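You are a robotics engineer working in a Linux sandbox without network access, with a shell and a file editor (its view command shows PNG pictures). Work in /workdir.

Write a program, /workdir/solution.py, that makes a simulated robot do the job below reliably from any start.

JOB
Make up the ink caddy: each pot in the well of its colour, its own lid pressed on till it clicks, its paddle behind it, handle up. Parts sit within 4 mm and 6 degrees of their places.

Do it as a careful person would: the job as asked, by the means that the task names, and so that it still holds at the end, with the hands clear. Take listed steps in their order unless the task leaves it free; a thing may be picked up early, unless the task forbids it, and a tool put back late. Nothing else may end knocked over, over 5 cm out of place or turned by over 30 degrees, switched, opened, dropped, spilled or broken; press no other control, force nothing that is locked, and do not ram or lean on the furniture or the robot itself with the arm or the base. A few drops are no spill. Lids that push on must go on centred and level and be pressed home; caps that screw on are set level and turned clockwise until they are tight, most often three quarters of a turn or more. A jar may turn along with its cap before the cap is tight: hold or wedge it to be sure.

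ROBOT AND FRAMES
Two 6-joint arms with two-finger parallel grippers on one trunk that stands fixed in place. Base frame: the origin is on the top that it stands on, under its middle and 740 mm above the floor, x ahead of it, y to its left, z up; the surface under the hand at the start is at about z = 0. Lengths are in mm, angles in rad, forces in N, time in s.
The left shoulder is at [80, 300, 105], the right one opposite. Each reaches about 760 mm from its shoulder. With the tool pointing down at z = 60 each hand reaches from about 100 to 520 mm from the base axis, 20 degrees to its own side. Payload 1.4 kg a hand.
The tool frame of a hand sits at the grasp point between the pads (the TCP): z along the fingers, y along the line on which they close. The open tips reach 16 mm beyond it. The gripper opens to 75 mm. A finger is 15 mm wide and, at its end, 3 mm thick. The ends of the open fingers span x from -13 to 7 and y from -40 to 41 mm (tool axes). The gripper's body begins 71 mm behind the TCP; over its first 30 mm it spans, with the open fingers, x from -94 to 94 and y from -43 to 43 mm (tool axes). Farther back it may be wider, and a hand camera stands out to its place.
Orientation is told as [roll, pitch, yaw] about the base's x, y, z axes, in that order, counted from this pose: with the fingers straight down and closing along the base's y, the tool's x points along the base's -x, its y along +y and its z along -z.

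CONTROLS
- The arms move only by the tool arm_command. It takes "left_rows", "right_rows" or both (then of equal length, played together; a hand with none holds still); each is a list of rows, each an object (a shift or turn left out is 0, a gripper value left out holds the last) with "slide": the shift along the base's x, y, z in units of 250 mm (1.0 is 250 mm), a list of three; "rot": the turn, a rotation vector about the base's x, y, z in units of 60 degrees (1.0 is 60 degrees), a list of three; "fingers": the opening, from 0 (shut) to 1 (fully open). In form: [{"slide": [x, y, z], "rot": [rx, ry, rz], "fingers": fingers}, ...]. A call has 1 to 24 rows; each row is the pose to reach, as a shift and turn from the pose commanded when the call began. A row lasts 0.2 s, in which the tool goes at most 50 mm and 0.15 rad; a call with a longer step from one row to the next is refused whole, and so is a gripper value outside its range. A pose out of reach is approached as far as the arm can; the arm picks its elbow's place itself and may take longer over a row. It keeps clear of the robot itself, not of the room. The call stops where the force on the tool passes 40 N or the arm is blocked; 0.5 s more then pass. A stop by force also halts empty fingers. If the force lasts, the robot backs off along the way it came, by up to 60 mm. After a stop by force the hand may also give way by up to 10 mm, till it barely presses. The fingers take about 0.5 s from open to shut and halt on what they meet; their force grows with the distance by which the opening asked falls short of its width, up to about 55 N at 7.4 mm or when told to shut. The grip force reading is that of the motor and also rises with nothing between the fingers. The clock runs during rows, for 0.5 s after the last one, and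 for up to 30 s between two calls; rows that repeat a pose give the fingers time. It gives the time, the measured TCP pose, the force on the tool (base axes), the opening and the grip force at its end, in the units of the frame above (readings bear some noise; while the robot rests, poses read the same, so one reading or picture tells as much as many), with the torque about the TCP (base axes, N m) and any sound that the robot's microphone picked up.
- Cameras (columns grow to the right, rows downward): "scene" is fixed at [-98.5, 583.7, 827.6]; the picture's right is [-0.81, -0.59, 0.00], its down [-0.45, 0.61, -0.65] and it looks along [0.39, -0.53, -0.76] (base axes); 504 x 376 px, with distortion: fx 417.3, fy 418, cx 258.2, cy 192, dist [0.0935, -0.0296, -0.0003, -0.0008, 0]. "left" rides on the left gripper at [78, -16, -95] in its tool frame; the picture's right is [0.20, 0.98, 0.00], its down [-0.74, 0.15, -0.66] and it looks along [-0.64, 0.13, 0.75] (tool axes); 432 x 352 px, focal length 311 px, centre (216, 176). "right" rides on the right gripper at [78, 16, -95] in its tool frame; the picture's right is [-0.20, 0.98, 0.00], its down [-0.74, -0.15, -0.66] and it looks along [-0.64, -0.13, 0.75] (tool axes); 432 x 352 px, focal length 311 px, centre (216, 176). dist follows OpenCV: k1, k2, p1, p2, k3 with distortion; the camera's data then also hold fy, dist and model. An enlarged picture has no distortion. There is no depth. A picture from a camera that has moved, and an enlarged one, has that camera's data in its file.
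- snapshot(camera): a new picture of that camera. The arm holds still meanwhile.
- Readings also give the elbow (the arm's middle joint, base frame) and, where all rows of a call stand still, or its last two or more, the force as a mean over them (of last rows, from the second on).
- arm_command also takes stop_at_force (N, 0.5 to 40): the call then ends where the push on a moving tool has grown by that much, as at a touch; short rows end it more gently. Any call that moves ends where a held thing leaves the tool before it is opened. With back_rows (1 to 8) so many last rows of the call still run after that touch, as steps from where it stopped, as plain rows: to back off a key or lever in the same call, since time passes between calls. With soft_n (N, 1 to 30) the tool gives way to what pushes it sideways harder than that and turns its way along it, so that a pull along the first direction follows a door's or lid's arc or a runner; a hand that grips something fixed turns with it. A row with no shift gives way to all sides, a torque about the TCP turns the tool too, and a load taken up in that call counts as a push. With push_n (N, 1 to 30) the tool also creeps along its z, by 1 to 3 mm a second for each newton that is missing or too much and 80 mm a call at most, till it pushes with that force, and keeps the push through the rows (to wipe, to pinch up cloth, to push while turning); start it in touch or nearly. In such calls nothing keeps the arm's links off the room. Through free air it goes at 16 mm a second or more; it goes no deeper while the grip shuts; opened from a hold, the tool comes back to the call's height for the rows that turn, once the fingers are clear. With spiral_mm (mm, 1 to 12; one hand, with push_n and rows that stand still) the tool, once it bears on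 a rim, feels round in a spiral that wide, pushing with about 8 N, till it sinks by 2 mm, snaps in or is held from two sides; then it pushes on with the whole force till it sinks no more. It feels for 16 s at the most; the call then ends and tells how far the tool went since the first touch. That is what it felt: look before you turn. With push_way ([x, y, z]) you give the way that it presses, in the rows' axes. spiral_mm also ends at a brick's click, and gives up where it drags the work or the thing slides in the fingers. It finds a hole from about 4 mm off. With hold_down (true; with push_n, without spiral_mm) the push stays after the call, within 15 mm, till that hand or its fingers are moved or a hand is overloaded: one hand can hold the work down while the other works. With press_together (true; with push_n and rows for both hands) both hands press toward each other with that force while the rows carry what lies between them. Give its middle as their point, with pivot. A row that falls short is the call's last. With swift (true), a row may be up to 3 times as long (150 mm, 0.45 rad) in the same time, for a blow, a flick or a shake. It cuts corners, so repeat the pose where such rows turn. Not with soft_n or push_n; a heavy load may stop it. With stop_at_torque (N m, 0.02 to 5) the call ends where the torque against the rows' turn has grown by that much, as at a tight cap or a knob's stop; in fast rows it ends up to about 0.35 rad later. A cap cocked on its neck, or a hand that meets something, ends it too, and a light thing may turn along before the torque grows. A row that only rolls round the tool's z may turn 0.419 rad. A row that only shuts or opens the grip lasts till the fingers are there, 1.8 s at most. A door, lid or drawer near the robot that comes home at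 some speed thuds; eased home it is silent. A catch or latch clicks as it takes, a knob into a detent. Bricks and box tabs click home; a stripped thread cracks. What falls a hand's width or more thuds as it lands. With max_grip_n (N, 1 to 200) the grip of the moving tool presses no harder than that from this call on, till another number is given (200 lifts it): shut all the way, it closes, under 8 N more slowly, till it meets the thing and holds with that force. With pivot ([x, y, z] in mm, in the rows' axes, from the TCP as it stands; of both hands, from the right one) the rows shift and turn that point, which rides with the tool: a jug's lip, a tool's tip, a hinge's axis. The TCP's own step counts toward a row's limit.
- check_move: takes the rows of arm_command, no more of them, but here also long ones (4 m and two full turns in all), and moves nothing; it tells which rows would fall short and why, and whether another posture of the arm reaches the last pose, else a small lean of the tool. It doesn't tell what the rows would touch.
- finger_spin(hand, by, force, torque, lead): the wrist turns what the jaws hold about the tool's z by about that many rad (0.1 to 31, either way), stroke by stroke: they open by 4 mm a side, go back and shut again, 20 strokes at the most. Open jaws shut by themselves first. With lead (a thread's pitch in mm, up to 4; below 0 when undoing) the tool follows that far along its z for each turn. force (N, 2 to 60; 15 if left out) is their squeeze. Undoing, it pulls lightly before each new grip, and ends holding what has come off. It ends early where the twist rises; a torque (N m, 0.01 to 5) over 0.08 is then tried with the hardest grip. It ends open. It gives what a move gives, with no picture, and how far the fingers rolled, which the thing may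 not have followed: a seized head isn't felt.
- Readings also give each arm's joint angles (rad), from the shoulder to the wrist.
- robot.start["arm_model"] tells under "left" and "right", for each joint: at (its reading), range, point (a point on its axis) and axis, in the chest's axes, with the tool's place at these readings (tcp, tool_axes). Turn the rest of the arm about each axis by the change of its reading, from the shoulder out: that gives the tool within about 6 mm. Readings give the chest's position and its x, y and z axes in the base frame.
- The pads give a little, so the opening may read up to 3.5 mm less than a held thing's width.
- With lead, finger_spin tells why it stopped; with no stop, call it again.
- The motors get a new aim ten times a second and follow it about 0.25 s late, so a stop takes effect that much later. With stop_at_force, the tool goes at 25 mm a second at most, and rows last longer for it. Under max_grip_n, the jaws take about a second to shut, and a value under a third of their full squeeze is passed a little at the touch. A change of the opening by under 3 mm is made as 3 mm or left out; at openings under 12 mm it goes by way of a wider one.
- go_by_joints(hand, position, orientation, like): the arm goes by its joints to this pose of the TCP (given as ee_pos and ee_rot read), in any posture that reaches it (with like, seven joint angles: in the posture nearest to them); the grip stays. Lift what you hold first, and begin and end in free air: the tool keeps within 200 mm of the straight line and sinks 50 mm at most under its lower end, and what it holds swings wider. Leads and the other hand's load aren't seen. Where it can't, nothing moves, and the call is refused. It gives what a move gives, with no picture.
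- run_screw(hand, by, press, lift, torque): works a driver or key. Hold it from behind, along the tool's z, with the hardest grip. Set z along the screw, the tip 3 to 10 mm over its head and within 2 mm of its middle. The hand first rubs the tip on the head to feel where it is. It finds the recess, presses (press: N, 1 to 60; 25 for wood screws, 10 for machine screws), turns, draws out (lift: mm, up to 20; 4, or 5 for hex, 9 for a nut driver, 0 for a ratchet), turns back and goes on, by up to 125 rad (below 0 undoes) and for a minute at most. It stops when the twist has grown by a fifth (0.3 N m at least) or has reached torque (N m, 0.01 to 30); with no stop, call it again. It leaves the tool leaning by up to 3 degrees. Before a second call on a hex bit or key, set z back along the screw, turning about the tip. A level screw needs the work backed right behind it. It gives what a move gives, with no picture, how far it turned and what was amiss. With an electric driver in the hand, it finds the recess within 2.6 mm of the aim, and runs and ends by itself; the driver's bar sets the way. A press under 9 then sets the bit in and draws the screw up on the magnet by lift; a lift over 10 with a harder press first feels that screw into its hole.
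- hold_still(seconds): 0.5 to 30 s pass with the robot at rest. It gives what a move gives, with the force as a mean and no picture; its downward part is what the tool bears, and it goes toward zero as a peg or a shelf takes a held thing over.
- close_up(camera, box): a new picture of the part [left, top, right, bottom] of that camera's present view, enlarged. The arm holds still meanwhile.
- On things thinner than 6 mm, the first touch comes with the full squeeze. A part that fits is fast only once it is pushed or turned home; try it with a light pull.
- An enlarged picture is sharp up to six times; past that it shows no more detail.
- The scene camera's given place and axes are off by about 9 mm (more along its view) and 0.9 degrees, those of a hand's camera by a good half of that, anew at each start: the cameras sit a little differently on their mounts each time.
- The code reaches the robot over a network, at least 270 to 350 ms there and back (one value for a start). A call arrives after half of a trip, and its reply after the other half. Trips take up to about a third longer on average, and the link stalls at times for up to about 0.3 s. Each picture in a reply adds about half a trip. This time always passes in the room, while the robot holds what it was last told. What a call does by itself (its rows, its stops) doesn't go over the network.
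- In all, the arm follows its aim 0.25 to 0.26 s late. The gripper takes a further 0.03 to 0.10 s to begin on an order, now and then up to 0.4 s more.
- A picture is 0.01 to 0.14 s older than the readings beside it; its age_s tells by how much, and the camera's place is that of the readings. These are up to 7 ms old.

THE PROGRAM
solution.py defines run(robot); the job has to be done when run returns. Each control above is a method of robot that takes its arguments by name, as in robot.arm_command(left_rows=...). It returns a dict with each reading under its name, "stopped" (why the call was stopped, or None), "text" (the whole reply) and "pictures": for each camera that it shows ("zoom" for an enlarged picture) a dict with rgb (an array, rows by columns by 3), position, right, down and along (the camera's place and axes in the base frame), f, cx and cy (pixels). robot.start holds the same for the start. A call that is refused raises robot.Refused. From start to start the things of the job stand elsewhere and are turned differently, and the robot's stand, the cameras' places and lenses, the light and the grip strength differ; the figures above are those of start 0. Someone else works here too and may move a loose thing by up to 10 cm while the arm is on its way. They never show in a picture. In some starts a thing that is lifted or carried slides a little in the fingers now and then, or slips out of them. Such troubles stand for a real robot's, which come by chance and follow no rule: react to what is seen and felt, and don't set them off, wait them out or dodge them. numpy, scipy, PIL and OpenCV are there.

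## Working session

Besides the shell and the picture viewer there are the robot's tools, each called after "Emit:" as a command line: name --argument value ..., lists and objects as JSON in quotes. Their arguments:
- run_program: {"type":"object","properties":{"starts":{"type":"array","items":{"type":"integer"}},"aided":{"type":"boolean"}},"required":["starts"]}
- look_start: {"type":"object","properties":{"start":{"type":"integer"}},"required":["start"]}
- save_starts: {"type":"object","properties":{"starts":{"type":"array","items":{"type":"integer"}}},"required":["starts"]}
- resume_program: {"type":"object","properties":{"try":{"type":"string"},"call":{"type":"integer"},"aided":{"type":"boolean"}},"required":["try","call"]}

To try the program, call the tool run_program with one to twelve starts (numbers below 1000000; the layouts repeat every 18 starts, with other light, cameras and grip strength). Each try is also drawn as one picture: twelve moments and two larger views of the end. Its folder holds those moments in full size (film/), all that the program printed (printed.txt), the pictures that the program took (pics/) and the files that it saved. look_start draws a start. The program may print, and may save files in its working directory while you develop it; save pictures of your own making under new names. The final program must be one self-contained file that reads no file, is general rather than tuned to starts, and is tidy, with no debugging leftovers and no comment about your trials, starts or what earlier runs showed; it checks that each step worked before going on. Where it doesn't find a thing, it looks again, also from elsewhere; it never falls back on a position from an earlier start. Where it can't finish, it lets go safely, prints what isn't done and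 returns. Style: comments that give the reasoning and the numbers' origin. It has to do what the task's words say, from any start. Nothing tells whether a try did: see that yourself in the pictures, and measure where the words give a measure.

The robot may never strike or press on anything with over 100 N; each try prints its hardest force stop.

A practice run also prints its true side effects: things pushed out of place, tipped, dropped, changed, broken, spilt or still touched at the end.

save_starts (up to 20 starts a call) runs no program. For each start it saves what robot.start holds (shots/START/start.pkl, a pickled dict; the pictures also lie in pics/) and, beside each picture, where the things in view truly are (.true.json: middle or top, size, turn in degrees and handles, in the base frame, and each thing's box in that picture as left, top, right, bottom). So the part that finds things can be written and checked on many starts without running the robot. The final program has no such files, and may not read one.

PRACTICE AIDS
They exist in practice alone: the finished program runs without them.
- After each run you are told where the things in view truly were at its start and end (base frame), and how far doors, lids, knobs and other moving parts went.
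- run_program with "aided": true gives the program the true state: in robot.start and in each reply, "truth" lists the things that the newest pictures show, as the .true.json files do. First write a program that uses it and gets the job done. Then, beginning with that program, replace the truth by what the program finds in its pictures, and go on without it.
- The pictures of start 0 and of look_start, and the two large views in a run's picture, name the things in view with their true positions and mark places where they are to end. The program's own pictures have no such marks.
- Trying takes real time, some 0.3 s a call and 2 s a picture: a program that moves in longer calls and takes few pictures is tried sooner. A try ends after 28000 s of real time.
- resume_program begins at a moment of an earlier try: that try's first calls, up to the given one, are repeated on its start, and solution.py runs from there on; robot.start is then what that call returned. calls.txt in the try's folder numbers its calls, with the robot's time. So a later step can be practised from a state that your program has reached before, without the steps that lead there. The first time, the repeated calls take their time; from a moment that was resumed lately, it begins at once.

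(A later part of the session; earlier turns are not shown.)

```bash
cd /workdir && ls && wc -l src/*.py && cat src/a_geom.py src/b_things.py
```

```text
V.pkl
V2.pkl
__pycache__
an1.py
build.py
cols.pkl
core.py
data.py
det.pkl
dev1.py
dev2.py
dev3.py
dev4.py
dev5.py
dev6.py
dev7.py
dev_log.py
dev_survey.py
exp.py
fing0.py
fit0.py
fit1.py
fit2.py
fit3.py
fit4.py
kin.py
mock.py
mock2.py
mont.py
off.py
ov
ovz.py
pics
potitems.pkl
probe1.py
reach.py
runs
shapes0.py
shapes1.py
shapes2.py
shapes3.py
shots
solution.py
src
src_026
start0
summ.py
t1.py
t10.py
t11.py
t12.py
t13.py
t14.py
t15.py
t16.py
t17.py
t18.py
t19.py
t2.py
t20.py
t21.py
t22.py
t23.py
t24.py
t25.py
t3.py
t4.py
t5.py
t6.py
t7.py
t8.py
t9.py
tab.py
vis0.py
   98 src/a_geom.py
  270 src/b_things.py
  145 src/c_view.py
  303 src/d_arm.py
  309 src/e_cell.py
  338 src/f_job.py
 1463 total
import collections
import copy
import itertools

import cv2
import numpy as np
from scipy.ndimage import gaussian_filter1d, maximum_filter
from scipy.optimize import least_squares
from scipy.spatial.transform import Rotation

inv, norm, rad = np.linalg.inv, np.linalg.norm, np.radians
UP = np.array([0.0, 0.0, 1.0])


class Trouble(Exception):
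    """A step has not worked."""


class Slip(Trouble):
    """A load has left the fingers."""


# ---------------------------------------------------------------- poses (4 x 4 matrices, mm)

def frame(place=(0, 0, 0), turn=(0, 0, 0)):
    """The pose at a place, turned by a rotation vector."""
    pose = np.eye(4)
    pose[:3, :3] = cv2.Rodrigues(np.array(turn, float))[0]
    pose[:3, 3] = place
    return pose


def from_axes(place, axes):
    """The pose at a place whose x, y and z axes are the given (rounded) rows."""
    return frame(place, Rotation.from_matrix(np.array(axes, float).T).as_rotvec())


def upright(place, yaw=0.0):
    return frame(place, (0, 0, yaw))


def tool_pose(place, heading, lean):
    """The tool pointing down, then leaning its tips toward a heading; its camera trails."""
    return upright(place, heading) @ frame(turn=(0, np.pi - lean, 0))


def shifted(pose, shift):
    return frame(shift) @ pose


def apply(pose, points):
    return np.asarray(points, float) @ pose[:3, :3].T + pose[:3, 3]


def turn_of(pose):
    return Rotation.from_matrix(pose[:3, :3]).as_rotvec()


def yaw_of(pose):
    """The turn about the vertical, told by the y axis, which stays level in tool and things."""
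    return np.arctan2(-pose[0, 1], pose[1, 1])


def tilt_of(pose):
    return np.arccos(np.clip(pose[2, 2], -1, 1))


def lean_of(tool):
    return np.arctan2(tool[:3, 2] @ level(yaw_of(tool)), -tool[2, 2])


def bearing(vector):
    return np.arctan2(vector[1], vector[0])


def level(angle):
    """The level unit vectors at these bearings."""
    return np.stack([np.cos(angle), np.sin(angle), np.zeros_like(angle)], axis=-1)


def wrap(angle, period=2 * np.pi):
    return (angle + period / 2) % period - period / 2


def ramp(value, low, high):
    return np.clip((value - low) / (high - low), 0, 1)


def partway(start, goal, share):
    shift, turn = goal[:3, 3] - start[:3, 3], turn_of(goal @ inv(start))
    return frame(start[:3, 3] + share * shift, share * turn) @ shifted(start, -start[:3, 3])


def between(start, goal, step):
    """Poses on the straight way after start up to goal, `step` mm or step / 300 rad apart."""
    length = max(norm(goal[:3, 3] - start[:3, 3]), 300 * norm(turn_of(goal @ inv(start))))
    count = int(length / step) + 1
    return [partway(start, goal, k / count) for k in range(1, count + 1)]


# ---------------------------------------------------------------- colours

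COLOURS = ("blue", "yellow", "red", "white", "black")   # as the caddy's labels run
# How the paints look to the hand cameras, as red, green and blue from 0 to 1.
TINT = {"blue": (0.10, 0.22, 0.60), "yellow": (0.78, 0.58, 0.09), "red": (0.62, 0.12, 0.12),
        "white": (0.66, 0.65, 0.61), "black": (0.09, 0.09, 0.09), "wood": (0.45, 0.28, 0.14)}
ANY, DARKER = np.zeros(3), -np.ones(3) / np.sqrt(3)


def contrast(inner, outer):
    """The way in which the colour changes across an edge from one paint into another."""
    inner, outer = np.array(TINT[inner]), np.array(TINT[outer])
    change = (inner - outer) / (inner + outer + 0.1)
    return change / (norm(change) + 1e-9)


def likeness(rgb, colour, usual):
    """How like a colour each pixel is, from 0 to 1; `usual` is the picture's middling brightness.

    Log ratios of the channels hardly change with shade. Wood has 0.35 to 0.7 of red over blue,
    white and black paint under 0.3; the ramps leave room for a camera's colour cast.
    """
    red, green, blue = np.log(rgb + 0.03).transpose(2, 0, 1)
    brightness = green - np.log(usual + 0.03)
    if colour == "blue":
        return ramp(blue - red, 0.15, 0.45) * ramp(blue - green, 0.1, 0.3)
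    if colour == "red":
        return ramp(red - green, 0.4, 0.7) * ramp(green - blue, 0.5, 0.3)
    if colour == "yellow":
        return ramp(green - blue, 0.65, 0.9) * ramp(red - green, 0.55, 0.4)
    if colour == "black":
        return ramp(np.abs(red - blue), 0.65, 0.45) * ramp(brightness, -0.45, -0.7)
    if colour == "white":
        return ramp(np.abs(red - blue), 0.42, 0.3) * ramp(brightness, -0.5, -0.2)
    return ramp(np.abs(red - blue), 0.52, 0.38)   # any grey


# ---------------------------------------------------------------- edges
# Edges are four arrays with a row for each sample: its point, the direction along the edge, the
# direction into the thing, and the contrast to expect on going in.

def join(parts):
    return [np.vstack(column) for column in zip(*parts)]


def line(start, end, inward, count, change=ANY):
    start, way = np.array(start, float), np.subtract(end, start)
    points = start + np.outer((np.arange(count) + 0.5) / count, way)
    return [points] + [np.tile(v, (count, 1)) for v in (way / norm(way), inward, change)]


def hoop(radius, centre, keep=None, change=ANY, inward=None):
    """A level circle; `keep` picks samples by their outward directions."""
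    out = level(np.arange(48) * np.pi / 24)
    out = out[keep(out)] if keep else out
    return [centre + radius * out, np.cross(UP, out), -out if inward is None else 0 * out + inward,
            np.tile(change, (len(out), 1))]


def lathe(profile, eye):
    """The outline of a convex turned body whose profile, (radius, height), runs upward."""
    def faces_eye(out, low, high):
        return (high[1] - low[1]) * (out @ eye - low[0]) > (high[0] - low[0]) * (eye[2] - low[1])

    parts = []
    for below, corner, above in zip(profile, profile[1:], profile[2:]):
        parts.append(hoop(corner[0], corner[1] * UP,
                          lambda out: faces_eye(out, below, corner) != faces_eye(out, corner, above)))
    for low, high in zip(profile, profile[1:]):
        if low[0] == high[0] < norm(eye[:2]):
            for out in level(bearing(eye) + np.arccos(low[0] / norm(eye[:2])) * np.array([-1, 1])):
                parts.append(line(low[0] * out + low[1] * UP, low[0] * out + high[1] * UP, -out,
                                  int((high[1] - low[1]) / 4)))
    return join(parts)


def block(half, low, high, rounding, eye):
    """The outline of an upright box with rounded edges."""
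    middle, core = (low + high) / 2 * UP, np.array([*half, (high - low) / 2]) - rounding
    parts = []
    for axis, along in enumerate(np.eye(3)):
        for signs in itertools.product((-1, 1), repeat=2):
            corner = np.insert(signs, axis, 0) * core
            sight = eye - middle - corner
            if np.count_nonzero(sight * corner > 0) == 1:
                out = np.cross(along, sight)
                out *= np.sign(out @ corner) / norm(out)
                centre, reach = middle + corner + rounding * out, 0.9 * core[axis] * along
                parts.append(line(centre - reach, centre + reach, -out, int(3.2 * core[axis] ** 0.5)))
    return join(parts)


def ring(radius, height, degrees=range(0, 360, 45)):
    return radius * level(rad(degrees)) + height * UP


# ---------------------------------------------------------------- the things of the job
# All sizes are in mm and were measured on enlarged pictures of the parts.

class Thing:
    """A thing whose frame sits in the middle of its foot. It rides on its carrier, if it has one.

    `solids` are its bulk: upright boxes as (middle y, half x, half y, corner radius, low, high).
    `probes` are groups of points that should show a colour (True) or not; x points at the camera.
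    `floor` is the height at which it stands, `sunk` how much of it a well, holder or slot hides.
    The fingers take it across its `width` with their `tips` so high over its foot. `proof` is how
    well edges and colours must fit to tell it from all else: the plainer its shape, the better.
    `slant` is the tilt (rad) with which it still goes into its place.
    """

    turns = False   # whether its turn about its axis can be seen
    height = 0.0

    def __init__(self, colour):
        self.colour, self.carrier, self.local, self.floor, self.sunk = colour, None, None, 0.0, -1.0

    def __str__(self):
        return f"{self.colour} {type(self).__name__.lower()}"

    @property
    def pose(self):
        return self.carrier.pose @ self.local if self.carrier else self.local

    def put(self, pose, carrier=None):
        self.carrier, self.local = carrier, inv(carrier.pose) @ pose if carrier else pose

    def edges(self, eye):
        edges = self.outline(eye)
        return [column[edges[0][:, 2] > self.sunk] for column in edges]

    def bodies(self, swell=0.0, storeys=2):
        """Points round each solid, in the thing's frame."""
        out = level(np.arange(0.5, 16) * np.pi / 8)
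        return [np.vstack([np.sign(out) * (x - corner, y - corner, 0) + (corner + swell) * out
                           + (0, middle, z) for z in np.linspace(low - swell, high + swell, storeys)])
                for middle, x, y, corner, low, high in self.solids]

    def distance(self, points):
        """How far each point is from the thing; below 0 inside of it."""
        local, least = apply(inv(self.pose), points), np.inf
        for middle, x, y, corner, low, high in self.solids:
            out = np.abs(local - (0, middle, (low + high) / 2)) - (x, y, (high - low) / 2)
            out = np.c_[norm(np.maximum(out[:, :2] + corner, 0), axis=1) - corner, out[:, 2]]
            least = np.minimum(least, norm(np.maximum(out, 0), axis=1) + np.minimum(out.max(1), 0))
        return least


class Pot(Thing):
    solids = ((0, 22.5, 22.5, 22.5, 0, 40), (0, 20.5, 20.5, 20.5, 40, 52))
    width, height, tips, proof, slant = 45.0, 52.0, 25.0, 0.35, 0.03

    def outline(self, eye):
        def near(out):
            return out @ eye > 22.5 + 0.25 * norm(eye[:2])

        body = lathe(((20.7, 0), (22.5, 1.8), (22.5, 39)), eye)
        neck = lathe(((20.5, 41), (20.5, 50.2), (18.7, 52), (0, 52)), eye)
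        ink = contrast(self.colour, "white")
        parts = [body, neck]
        # The ink lies a little under the rim, which hides its near edge, and from the side all of it.
        if eye[2] - 52 > 0.55 * norm(eye[:2]):
            parts += [hoop(17.6, 52 * UP, lambda out: out @ eye > 17, ink),
                      hoop(17.6, 50.7 * UP, lambda out: out @ eye <= 17, ink)]
        if self.colour != "white":
            parts += [hoop(22.5, 21 * UP, near, ink, UP), hoop(22.5, 38.4 * UP, near, ink, -UP)]
        return join(parts)

    def probes(self):
        front, flanks = (-45, -15, 15, 45), (-95, 95)
        around = np.vstack([ring(29, 12, flanks), ring(29, 34, flanks), ring(28, 52, (150, 210))])
        return [(ring(12, 51), self.colour, True),
                (np.vstack([ring(22.5, 15, front), ring(20.5, 47, front)]), "white", True),
                (around, self.colour, False)]


class Lid(Thing):
    solids = ((0, 25, 25, 25, 0, 14),)
    width, height, tips, proof, slant = 50.0, 14.0, 3.0, 0.6, 0.012

    def outline(self, eye):
        return lathe(((0, 0), (25, 0), (25, 12.6), (23.6, 14), (0, 14)), eye)

    def probes(self):
        return [(np.vstack([ring(8, 14), ring(20, 14)]), self.colour, True),
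                (ring(31, 14, (90, 120, 150, 180, 210, 240, 270)), self.colour, False),
                (ring(31, 0, (-75, -45, -15, 15, 45, 75)), self.colour, False)]


class Paddle(Thing):
    """Its blade is the lower half, and wide along y. The handle's bulk allows for its leaning."""

    solids = ((0, 2, 10, 0.1, 0, 50), (0, 9, 6.8, 2.8, 50, 100))
    width, height, tips, proof, slant, turns = 13.6, 100.0, 56.0, 0.5, 0.04, True

    def outline(self, eye):
        paint = contrast(self.colour, "wood")
        blade, handle = block((2, 10), 0, 50, 0, eye), block((5, 6.8), 51, 100, 2.8, eye)
        blade[3] = blade[3] + paint
        # Where blade and handle meet, only the ends of the blade's shoulder stand out.
        _, y, z = blade[0].T
        bare = np.where(z < 50, (z > self.sunk + 3) | (self.sunk < 0), np.abs(y) > 7.3)
        parts = [[column[bare] for column in blade], [column[handle[0][:, 2] > 54] for column in handle]]
        if self.sunk > 0:
            # The near lip of its holder or slot cuts across the blade.
            lip = np.array([3 * np.sign(eye[0]), 0, self.sunk + 0.1])
            parts.append(line(lip - (0, 8, 0), lip + (0, 8, 0), UP, 8, paint))
        return join(parts)

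    def probes(self):
        return [(np.vstack([ring(2, z, (-60, 60)) for z in (38, 46, 58, 66)]), self.colour, True),
                (np.vstack([ring(2, z, (-60, 60)) for z in (74, 82, 90, 96)]), self.colour, True),
                (np.vstack([ring(16, z, (-90, 90)) for z in (45, 60, 75, 90)]), self.colour, False),
                (ring(8, 108, (140, 180, 220)), self.colour, False)]


class Caddy(Thing):
    """Its x runs along the wells from blue to black, its y from the labels to the slotted rail."""

    solids = ((0, 165, 63, 0.1, 0, 34), (51, 165, 12, 0.1, 34, 50))
    turns = True
    PITCH, DECK, RAIL, WELL_Y, SLOT_Y, LABEL_Y = 64.0, 34.0, 50.0, -15.0, 49.0, -51.85
    WELL, SLOT = 20.0, 36.0   # their depths

    def __init__(self, parts):
        super().__init__(None)
        self.parts = parts

    def __str__(self):
        return "caddy"

    def station(self, colour):
        return self.PITCH * (COLOURS.index(colour) - 2)

    def cargo(self):
        """By colour, the pot or lid that is uppermost in a well, with its place on the caddy."""
        return {part.colour: (part, (inv(self.pose) @ part.pose)[:3, 3]) for part in self.parts
                if part.carrier is self and not part.turns or isinstance(part.carrier, Pot)}

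    def outline(self, eye):
        x_way, y_way = np.eye(3)[:2]
        toward = np.sign(eye[1] - self.SLOT_Y)
        parts = [line((-165, -63, 34), (165, -63, 34), y_way, 30)]
        parts += [line((x, -63, 34), (x, 25, 34), -x * x_way / 165, 10) for x in (-165, 165)]
        parts += [line((-165, y, 50), (165, y, 50), y_way, 30) for y in (39, 63)]
        for colour in COLOURS:
            x, paint = self.station(colour), contrast(colour, "wood")
            parts.append(hoop(23.25, (x, self.WELL_Y, self.DECK), change=DARKER))
            for side in (-1, 1):
                y, end = self.LABEL_Y + 7.15 * side, x + 20.1 * side
                parts += [line((x - 18, y, 34.3), (x + 18, y, 34.3), -side * y_way, 10, paint),
                          line((end, -58, 34.3), (end, -46, 34.3), -side * x_way, 4, paint)]
                # A slot's mouth is chamfered: the dark begins at its top on the near side, and
                # at the chamfer's foot on the far side and at the ends.
                y, z = (3.75, 50) if side == toward else (3.0, 48.1)
                y, end = self.SLOT_Y + side * y, x + 11.1 * side
                parts += [line((x - 10, y, z), (x + 10, y, z), -side * y_way, 8, DARKER),
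                          line((end, 48 - toward, 48.1), (end, 50 - toward, 48.1), -side * x_way, 3,
                               DARKER)]
        return join(parts)

    def probes(self):
        """Each well's colour shows on its label, or on the pot or lid, which may hide the label."""
        spots = np.array([(x, self.LABEL_Y + y, self.DECK) for x in (-13, 0, 13) for y in (-2, 2)])
        probes = {colour: (spots + (self.station(colour), 0, 0), shade, True)
                  for colour, shade in zip(COLOURS, COLOURS[:3] + ("grey", "grey"))}
        for colour, (part, place) in self.cargo().items():
            probes[colour] = (part.probes()[0][0] + place, colour, True)
        return list(probes.values())
```

```bash
cd /workdir && cat src/c_view.py
```

```text
# ---------------------------------------------------------------- pictures

class View:
    """A picture with its camera's pose, and a mask of the pixels that nothing screens."""

    def __init__(self, picture, camera):
        self.rgb = cv2.GaussianBlur(picture["rgb"].astype(np.float32) / 255, (0, 0), 0.6)
        self.focal, self.centre = picture["f"], np.array([picture["cx"], picture["cy"]])
        self.camera, self.eye = camera, camera[:3, 3]
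        self.open = np.ones(self.rgb.shape[:2], np.float32)
        self.colours = {}

    def pixels(self, points):
        local = (points - self.eye) @ self.camera[:3, :3]
        return self.focal * local[..., :2] / np.maximum(local[..., 2:], 5) + self.centre

    def screened(self, bodies):
        """This view without the pixels that these convex bodies cover."""
        view = copy.copy(self)
        view.open = self.open.copy()
        for body in bodies:
            if ((body - self.eye) @ self.camera[:3, 2]).max() > 5:
                corners = np.clip(self.pixels(body), -9000, 9000).astype(np.int32)
                cv2.fillConvexPoly(view.open, cv2.convexHull(corners), 0)
        return view

    @staticmethod
    def sample(image, pixels):
        """The image's values at an array (n, m, 2) of pixels; 0 outside of it."""
        at = (pixels - 0.5).astype(np.float32)
        return cv2.remap(image, at[..., 0], at[..., 1], cv2.INTER_LINEAR)

    def resemblance(self, thing, places, yaws):
        """How well the colours fit the thing if it stands at each place, from 0 to 1."""
        forward, left = level(yaws)[:, None], level(yaws + np.pi / 2)[:, None]
        score = np.ones(len(places))
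        for points, colour, present in thing.probes():
            if colour not in self.colours:
                usual = np.median(self.rgb[self.open >= self.open.max(), 1])
                self.colours[colour] = likeness(self.rgb, colour, usual).astype(np.float32)
            points = points[points[:, 2] > thing.sunk]
            pixels = self.pixels(places[:, None] + points[:, :1] * forward + points[:, 1:2] * left
                                 + points[:, 2:] * UP)
            like, seen = self.sample(self.colours[colour], pixels), self.sample(self.open, pixels)
            # A point that is out of sight speaks neither for nor against it.
            score *= (seen * (like if present else 1 - like) + (1 - seen) * 0.5).mean(1)
        return score

    def candidates(self, thing, height):
        """The poses on a level at which the colours fit the thing best, from a 4 mm grid."""
        grid = np.stack(np.meshgrid(np.arange(60.0, 600, 4), np.arange(-660.0, 660, 4), [height]), -1)
        grid = grid[:, :, 0]
        found = []
        for yaw in rad(np.arange(0, 360, 6)) if isinstance(thing, Caddy) else [None]:
            mark = thing.probes()[0 if yaw is None else 2][0].mean(0)
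            inside = self.sample(self.open, self.pixels(grid + apply(upright(0, yaw or 0), mark))) > 0
            places = grid[inside]
            if len(places):
                yaws = bearing((self.eye - places).T) if yaw is None else np.full(len(places), yaw)
                score = np.zeros(inside.shape)
                score[inside] = self.resemblance(thing, places, yaws)
                peaks = ((score > 0.2) & (score == maximum_filter(score, 5)))[inside]
                found += zip(score[inside][peaks], places[peaks], yaws[peaks])
        found.sort(key=lambda candidate: -candidate[0])
        return [upright(place, yaw) for _, place, yaw in found[:4]]

    def measure(self, edges, pose, reach):
        """Seeks each sample of a thing's edges across its projected line, `reach` pixels each way.

        Gives the pixels found, the lines' normals, and which samples are in sight and found.
        """
        points, along, inward, change = edges
        pixels = self.pixels(apply(pose, points))
        tangent = self.pixels(apply(pose, points + 0.1 * along)) - pixels
        tangent /= norm(tangent, axis=1, keepdims=True) + 1e-9
        normal = tangent[:, ::-1] * (1, -1)
        inside = self.pixels(apply(pose, points + 0.1 * inward)) - pixels
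        normal *= np.sign((normal * inside).sum(1, keepdims=True))
        steps = np.arange(-reach - 2, reach + 2.01, 0.5)
        across = pixels[:, None] + steps[:, None] * normal[:, None]
        profile = np.mean([self.sample(self.rgb, across + k * tangent[:, None])
                           for k in (-1.5, -0.5, 0.5, 1.5)], axis=0)
        # The slope is taken relative to the brightness, so that it is the same in shade.
        slope = 2 * gaussian_filter1d(profile, 1.2, axis=1, order=1)
        slope /= profile.mean(1, keepdims=True) + 0.05
        strength = np.where(change.any(1)[:, None], np.einsum("nsk,nk->ns", slope, change),
                            norm(slope, axis=2))
        clear = self.sample(self.open, across) > 0.99
        clear = clear[:, :-8] & clear[:, 8:]
        nearness = 1 - 0.6 * (steps[4:-4] / (reach + 1)) ** 2
        best = np.argmax(strength[:, 4:-4] * nearness * clear, axis=1) + 4
        before, peak, after = (strength[np.arange(len(best)), best + k] for k in (-1, 0, 1))
        vertex = np.clip((before - after) / np.minimum(before - 2 * peak + after, -1e-9) / 2, -1, 1)
        found = pixels + (steps[best] + vertex / 2)[:, None] * normal
        in_sight = clear[:, clear.shape[1] // 2]
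        return found, normal, in_sight, in_sight & (peak > 0.025) & (peak >= np.maximum(before, after))


# What a fit goes by: a view, a function that gives edges for an eye, where on the fitted pose
# these edges sit, and by how many mm they may be off from there.
Source = collections.namedtuple("Source", "view edges at play", defaults=(0, 0))


class Fit:
    """A pose fitted to the edges of its sources, which are sought `reach` mm round a guess.

    `spread` tells how far the pose may lie from the guess: mm along and rad about its own axes.
    `share` is the part of the edge samples in sight that were met, `count` their number, and
    `doubt` the covariance that is left of the six freedoms.
    """

    def __init__(self, sources, guess, spread, reach=4.0):
        shift, prior = np.zeros(6), np.diag(1 / np.square(spread))
        self.pose, self.doubt = guess, inv(prior)
        for stage, narrowing in enumerate((1, 1, 0.6, 0.4, 0.25, 0, 0)):
            if stage % 3 == 0:
                models = [edges(apply(inv(self.pose), view.eye) - at) for view, edges, at, _ in sources]
            found, soft, in_sight = [], [], 0
            for (view, _, at, play), (points, *ways) in zip(sources, models):
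                points = points + at
                scale = view.focal / max(100, norm(view.eye - apply(self.pose, points.mean(0))))
                span = max(2, round((reach * narrowing + play) * scale))
                pixels, normal, seen, met = view.measure([points, *ways], self.pose, span)
                found.append((view, points[met], pixels[met], normal[met]))
                soft += [max(0.5, span / 4, play * scale)] * met.sum()
                in_sight += seen.sum()

            def misses(change):
                pose = guess @ frame(change[:3], change[3:])
                return np.concatenate([((view.pixels(apply(pose, points)) - pixels) * normal).sum(1)
                                       for view, points, pixels, normal in found])

            slope = np.array([misses(shift + 1e-4 * e) - misses(shift) for e in np.eye(6)]).T / 1e-4
            for _ in range(3):
                miss = misses(shift)
                # Cauchy weights. Neighbouring samples err alike, so four count as one.
                weight = 0.25 / (np.square(soft) + miss ** 2)
                self.doubt = inv(slope.T @ (slope * weight[:, None]) + prior)
                shift = shift - self.doubt @ (slope.T @ (weight * miss) + prior @ shift)
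            self.pose = guess @ frame(shift[:3], shift[3:])
        self.count = int((np.abs(misses(shift)) < np.maximum(soft, 1.0)).sum())
        self.share = self.count / max(1, in_sight)
        self.visible = in_sight / sum(len(edges[0]) for edges in models)
```

```bash
cd /workdir && cat src/d_arm.py
```

```text
# ---------------------------------------------------------------- the arms

JOINTS = [0, 1, 3, 4, 5, 6]   # the third of the seven readings belongs to no joint
# By how many rad each joint trails its command while it slides, as measured on the arm.
LAG = np.array([0.005, 0.013, 0.011, 0.006, 0.007, 0.008])
# A joint at rest sticks until its command is about twice that far off, so small steps don't take.
# Swung back by this much and brought in afresh, the tool lands within about half a millimetre.
SWING = np.array([0.012, -0.03, 0.0, 0.0, 0.022, 0.02])
# The hand's weight bends the joints unseen, by so many rad for each mm of its lever about them.
SAG = rad([0, 0.22, 0.58, 1.23, 0.34, 0]) / 200
# Slices of a finger as its camera sees it, from the tip back: tool z, least and greatest tool x,
# thickness, and by how much its inner face stands back from the pad's.
FINGER = np.array([(16, -6, 7, 3, 0), (-12, -26, 8, 7, 0.7), (-47, -55, 9, 17, 2), (-71, -94, 10, 24, 3.5)])
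FULL_OPENING = 75.0


def hand_points(opening):
    """Points under the gripper's body and all over the fingers, in the tool's frame.

    A finger is a wedge whose base, 68 mm behind its tip, stands out as far ahead as the body does.
    """
    points = list(itertools.product((-94, -80, -65, 34, 54, 74, 94), (-43, -28, -14, 0, 14, 28, 43), [-71]))
    for z in (16, 10, 3, -5, -14, -23, -32, -41, -50, -60, -71):
        low, high, thickness = (np.interp(-z, (-16, 50), ends) for ends in ((-7, -97), (7, 13), (3, 18)))
        points += [(x, side * (opening / 2 + y), z) for side in (-1, 1) for y in (0, thickness)
                   for x in np.linspace(low, high, 2 + int((high - low) / 12))]
    return np.array(points, float)


def hand_bodies(opening):
    """Convex pieces that cover what the hand's camera sees of the hand, with 1.5 mm to spare."""
    bodies = [np.array(list(itertools.product((-94, 15), (-62, 62), (-69, -100))), float)]
    for side, slices in itertools.product((-1, 1), zip(FINGER, FINGER[1:])):
        bodies.append(np.array([(x, side * (opening / 2 + y), z + 1.5) for z, low, high, thick, inner in slices
                                for x in (low - 1.5, high + 1) for y in (inner - 0.6, thick + 1.5)]))
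    return bodies


def finger_edges(opening):
    """The sharp outer edges of both pads: their ends and their slanting sides."""
    parts = []
    for side in (-1, 1):
        y, inward = side * opening / 2, (0, side, 0)
        parts += [line((7, y + 0.8 * side, 16), (7, y + 2.2 * side, 16), -UP, 3, DARKER),
                  line((4, y, 16), (-4, y, 16), inward, 6, DARKER),
                  line((-7.1, y, 14), (-31.8, y, -20), inward, 12, DARKER)]
    return join(parts)


class Arm:
    """An arm with its camera. A posture is six joint readings.

    `pose` is where the tool truly is. Calibration finds what that takes: the `offsets` of the
    readings and the `stance` of the whole arm, and with them `mount`, the camera's pose on the
    tool. `aim` is the posture last asked for, `command` the pose that the robot is believed to
    hold as its command, and `way` the sense in which each joint last moved.
    """

    def __init__(self, robot, side):
        self.robot, self.side, self.load, self.clicked = robot, side, None, False
        model, chest = robot.start["arm_model"][side], np.array(robot.start["chest position"])
        self.rest, self.limits, self.pivots, self.axes = (
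            np.array(model[key], float)[JOINTS] for key in ("at", "range", "point", "axis"))
        self.pivots += chest
        self.axes /= norm(self.axes, axis=1, keepdims=True)
        self.rest_pose = from_axes(model["tcp"] + chest, model["tool_axes"])
        self.foot, self.outward = self.pivots[0] * (1, 1, 0), np.sign(self.pivots[0, 1])
        self.offsets, self.way, self.opening = np.zeros(6), np.zeros(6), FULL_OPENING
        self.posture, self.stance = self.rest, np.eye(4)
        self.read(robot.start)
        self.aim, self.command = self.posture, self.forward(self.posture)
        picture = robot.start["pictures"][side]
        self.mount = inv(self.command) @ from_axes(
            picture["position"], [picture[axis] for axis in ("right", "down", "along")])

    def chain(self, angles):
        """The tool's pose at these joint angles, and how it moves with each joint."""
        turn, shift, pivots, axes = np.eye(3), np.zeros(3), [], []
        for pivot, axis, angle in zip(self.pivots, self.axes, angles - self.rest):
            pivots.append(turn @ pivot + shift)
            axes.append(turn @ axis)
            turn = turn @ cv2.Rodrigues(axis * angle)[0]
            shift = pivots[-1] - turn @ pivot
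        pose = frame(shift)
        pose[:3, :3] = turn
        pose = pose @ self.rest_pose
        return pose, np.vstack([np.cross(axes, pose[:3, 3] - pivots).T, np.transpose(axes)])

    def forward(self, angles):
        return self.chain(angles)[0]

    def sag(self, angles):
        """What the joints give under the hand, whose weight sits 100 mm behind the TCP."""
        pose, slope = self.chain(angles)
        return -SAG * (slope[2] + np.cross(slope[3:].T, -100 * pose[:3, 2])[:, 2])

    def true_pose(self, posture):
        angles = posture + self.offsets
        return self.stance @ self.forward(angles + self.sag(angles))

    def inverse(self, pose, angles):
        """The joint angles for a pose by Newton's method from a guess; None if there are none."""
        for _ in range(25):
            now, slope = self.chain(angles)
            miss = np.r_[pose[:3, 3] - now[:3, 3], cv2.Rodrigues(pose[:3, :3] @ now[:3, :3].T)[0][:, 0]]
            if norm(miss[:3]) < 0.01 and norm(miss[3:]) < 1e-4:
                return angles
            step = np.linalg.lstsq(slope, miss, rcond=None)[0]
            angles = np.clip(angles + step / max(1, np.abs(step).max() / 0.5), *self.limits.T)
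        return None

    def solve(self, pose, near=None, spare=0.04):
        """The posture that truly gives a pose, with `spare` rad left to each joint, or None."""
        if near is None:
            near = self.rest - bearing(pose[:3, 3] - self.base) * np.array([1, 0, 0, 0, 0, 0])
        angles = self.inverse(inv(self.stance) @ pose, near + self.offsets)
        if angles is None:
            return None
        posture = angles - self.sag(angles) - self.offsets
        # Under 0.6 rad the elbow is nearly straight, and the arm is hard to steer.
        room = min(np.min(posture - self.limits[:, 0]), np.min(self.limits[:, 1] - posture),
                   posture[2] - 0.6)
        # The robot keeps the wrist 110 mm from the arm's own foot, and a low camera up to 90 mm.
        camera, wrist = apply(self.forward(posture), [(78, 0, -95), (0, 0, -100)]) - self.foot
        gap = min(norm(wrist[:2]) - 110, norm(camera[:2]) - np.interp(camera[2], (125, 215), (90, 0)))
        room = min(room, gap / 300)
        return posture if room >= spare else None

    def leaning(self, pose):
        """The pose with the tool leaning by as much more as it takes to reach it, or None."""
        for more in rad(np.arange(0, 1 if self.load else 31, 5)):
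            if self.solve(pose @ frame(turn=(0, -more, 0))) is not None:
                return pose @ frame(turn=(0, -more, 0))
        return None

    def heading_to(self, place):
        return bearing(place - self.base)

    def reach(self, pose):
        return norm((pose[:3, 3] - self.base)[:2])

    @property
    def base(self):
        return apply(self.stance, self.foot)

    @property
    def aimed_pose(self):
        return self.true_pose(self.aim)

    def read(self, reply):
        """Takes a reply's readings. The tool's pose is told more finely than the joints."""
        turn = Rotation.from_euler("xyz", reply[f"{self.side}_ee_rot"]).as_rotvec()
        pose = frame(reply[f"{self.side}_ee_pos"], turn) @ frame(turn=(0, np.pi, 0))
        angles = np.array(reply[f"{self.side}_joint angles"])[JOINTS]
        finer = self.inverse(pose, angles)
        self.posture = angles if finer is None else finer
        self.pose = self.true_pose(self.posture)
        self.width = reply[f"{self.side}_gripper_width"]

    def send(self, commands, **options):
        """Plays commanded poses, a row each, and gives the last reply."""
        for first in range(0, len(commands), 24):
            part = commands[first:first + 24]
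            rows = [{"slide": ((pose[:3, 3] - self.command[:3, 3]) / 250).tolist(),
                     "rot": (turn_of(pose @ inv(self.command)) / rad(60)).tolist(),
                     "fingers": self.opening / FULL_OPENING} for pose in part]
            reply = self.robot.arm_command(**{f"{self.side}_rows": rows}, **options)
            self.read(reply)
            self.command = part[-1]
            self.clicked |= any(word in str(reply.get("heard")) for word in ("snap", "click"))
            if reply["stopped"]:
                # The robot has chosen its own command, near to where the tool is.
                self.way = np.zeros(6)
                self.resync()
                break
        if self.load and self.width < self.load.width - 7:
            thing, self.load = self.load, None
            thing.put(upright((*thing.pose[:2, 3], thing.floor), yaw_of(thing.pose)))
            raise Slip(f"the {thing} has slipped out of the {self.side} hand")
        return reply

    def resync(self):
        self.aim, self.command = self.posture, self.forward(self.posture + LAG * self.way)

    def play(self, postures, **options):
        """Goes through postures, commanding each joint ahead by what it will trail."""
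        commands = [self.command]
        for posture in postures:
            self.way = np.where(np.abs(posture - self.aim) > 5e-4, np.sign(posture - self.aim), self.way)
            self.aim = posture
            ahead = np.clip(posture + LAG * self.way, *(self.limits + (0.005, -0.005)).T)
            # A row may be 50 mm and 0.15 rad long.
            commands += between(commands[-1], self.forward(ahead), 44)
        return self.send(commands[1:], **options)

    def postures(self, poses, spare=0.0):
        """The postures along a way of poses, or None if one is out of reach."""
        chain = [self.aim]
        for pose in poses:
            chain.append(self.solve(pose, chain[-1], spare))
            if chain[-1] is None:
                return None
        return chain[1:]

    def glide(self, corners, step, **options):
        """Goes straight from pose to pose by `step` mm a row."""
        legs = zip([self.aimed_pose] + corners, corners)
        postures = self.postures([pose for leg in legs for pose in between(*leg, step) + [leg[1]]], -0.1)
        if postures is None:
            raise Trouble(f"the {self.side} arm can't reach {corners[-1][:3, 3].round()}")
        return self.play(postures, **options)

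    def move(self, corners, step=22.0, allowed=7.0):
        """Glides through free air, and makes up for it if the tool ends well off its goal."""
        for allowed in (allowed, allowed, 2 * allowed):
            if self.glide(corners, step)["stopped"]:
                break
            if norm(self.pose[:3, 3] - corners[-1][:3, 3]) < allowed:
                return
            self.resync()
            corners = corners[-1:]
        raise Trouble(f"the {self.side} hand was held up on its way to {corners[-1][:3, 3].round()}")

    def settle(self, goal, point, tolerance):
        """Brings a point (tool frame) to its place at the goal pose, from 12 mm above.

        The joints then stand as they do in a steady descent, which can follow without a jerk.
        """
        posture, above = self.solve(goal, self.aim, -0.1), self.solve(shifted(goal, 12 * UP), self.aim, -0.1)
        if posture is None or above is None:
            raise Trouble(f"the {self.side} arm can't reach {goal[:3, 3].round()}")
        swing = np.where(SWING, SWING, above - posture)
        for _ in range(5):
            self.play([posture + share * swing for share in (1, 1, 0.75, 0.5, 0.3, 0.15, 0, 0)])
            miss = apply(self.pose, point) - apply(goal, point)
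            # A large miss is an error of the believed command; half of a small one is chance.
            trust = 1.0 if norm(miss) > 2.5 else 0.5
            self.command = self.forward(posture + LAG * self.way + trust * (self.posture - posture))
            if norm(miss * (1, 1, 0.3)) < tolerance:
                break

    def grip(self, opening):
        self.opening = opening
        return self.send([self.command] * 3)

    def picture(self, points=None):
        """A new picture; with points, enlarged round them up to three times."""
        if points is None:
            return self.robot.snapshot(camera=self.side)["pictures"][self.side]
        whole = View(self.robot.start["pictures"][self.side], self.pose @ self.mount)
        size, pixels = np.array(whole.open.shape[::-1]), whole.pixels(points)
        half = size / 2 * np.clip((np.ptp(pixels, axis=0) / size).max(), 1 / 3, 1)
        middle = np.clip((pixels.min(0) + pixels.max(0)) / 2, half, size - half)
        box = np.r_[middle - half, middle + half].round().astype(int).tolist()
        return self.robot.close_up(camera=self.side, box=box)["pictures"]["zoom"]

    def view(self, picture, pose=None):
        """The picture as a view from the tool's pose, without the pixels of the hand itself."""
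        pose = self.pose if pose is None else pose
        return View(picture, pose @ self.mount).screened(
            [apply(pose, body) for body in hand_bodies(self.width)])

    def find_fingers(self, pictures):
        """Corrects the camera's place on the tool by where its pictures show the open pads."""
        edges = finger_edges(self.width)
        sources = [Source(View(picture, self.mount), lambda eye: edges) for picture in pictures]
        fits = [Fit(sources, frame(guess), [8, 8, 8] + [0.005] * 3)
                for guess in itertools.product((-7, 0, 7), repeat=3)]
        best = max(fits, key=lambda fit: fit.count)
        if best.share < 0.6:
            raise Trouble(f"the {self.side} camera doesn't show its fingers clearly")
        self.mount = shifted(self.mount, -best.pose[:3, 3])

    def calibrate(self, sightings, caddy, mount):
        """Finds the errors of the arm and of the given mount that let all sightings agree.

        A sighting is a posture, the caddy's pose as the camera saw it, and that pose's doubt.
        Gives the caddy's pose and each sighting's miss, in standard deviations.
        """
        def adopt(x):
            # The first joint's offset can't be told from the caddy's place, so it stays 0. The
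            # shoulder and the elbow always read about 0.4 degrees high.
            self.offsets = np.r_[0, x[:2] - 0.007, x[2:5]]
            self.mount, self.stance = frame(turn=x[5:8]) @ mount, frame(x[8] * UP)
            self.pose = self.true_pose(self.posture)
            return upright((*(caddy[:2, 3] + x[9:11]), 0), yaw_of(caddy) + x[11])

        def misses(x):
            back = inv(adopt(x))
            gaps = [back @ self.true_pose(posture) @ self.mount @ seen for posture, seen, _ in sightings]
            return np.array([white @ np.r_[gap[:3, 3], turn_of(gap)]
                             for gap, white in zip(gaps, whiteners)])

        # The play of the joints leaves about 0.7 mm and 0.2 degrees unexplained.
        noise = np.diag(np.square([0.7] * 3 + [0.0035] * 3))
        whiteners = [inv(np.linalg.cholesky(doubt + noise)) for _, _, doubt in sightings]
        spread = np.array([0.005] * 2 + [0.05] * 3 + [0.01] * 3 + [2, 100, 100, 1])
        found = least_squares(lambda x: np.r_[misses(x).ravel(), x / spread], np.zeros(12),
                              x_scale=spread, loss="soft_l1", f_scale=2).x
        rest = np.sqrt(np.mean(misses(found) ** 2, axis=1))
        return adopt(found), rest
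```

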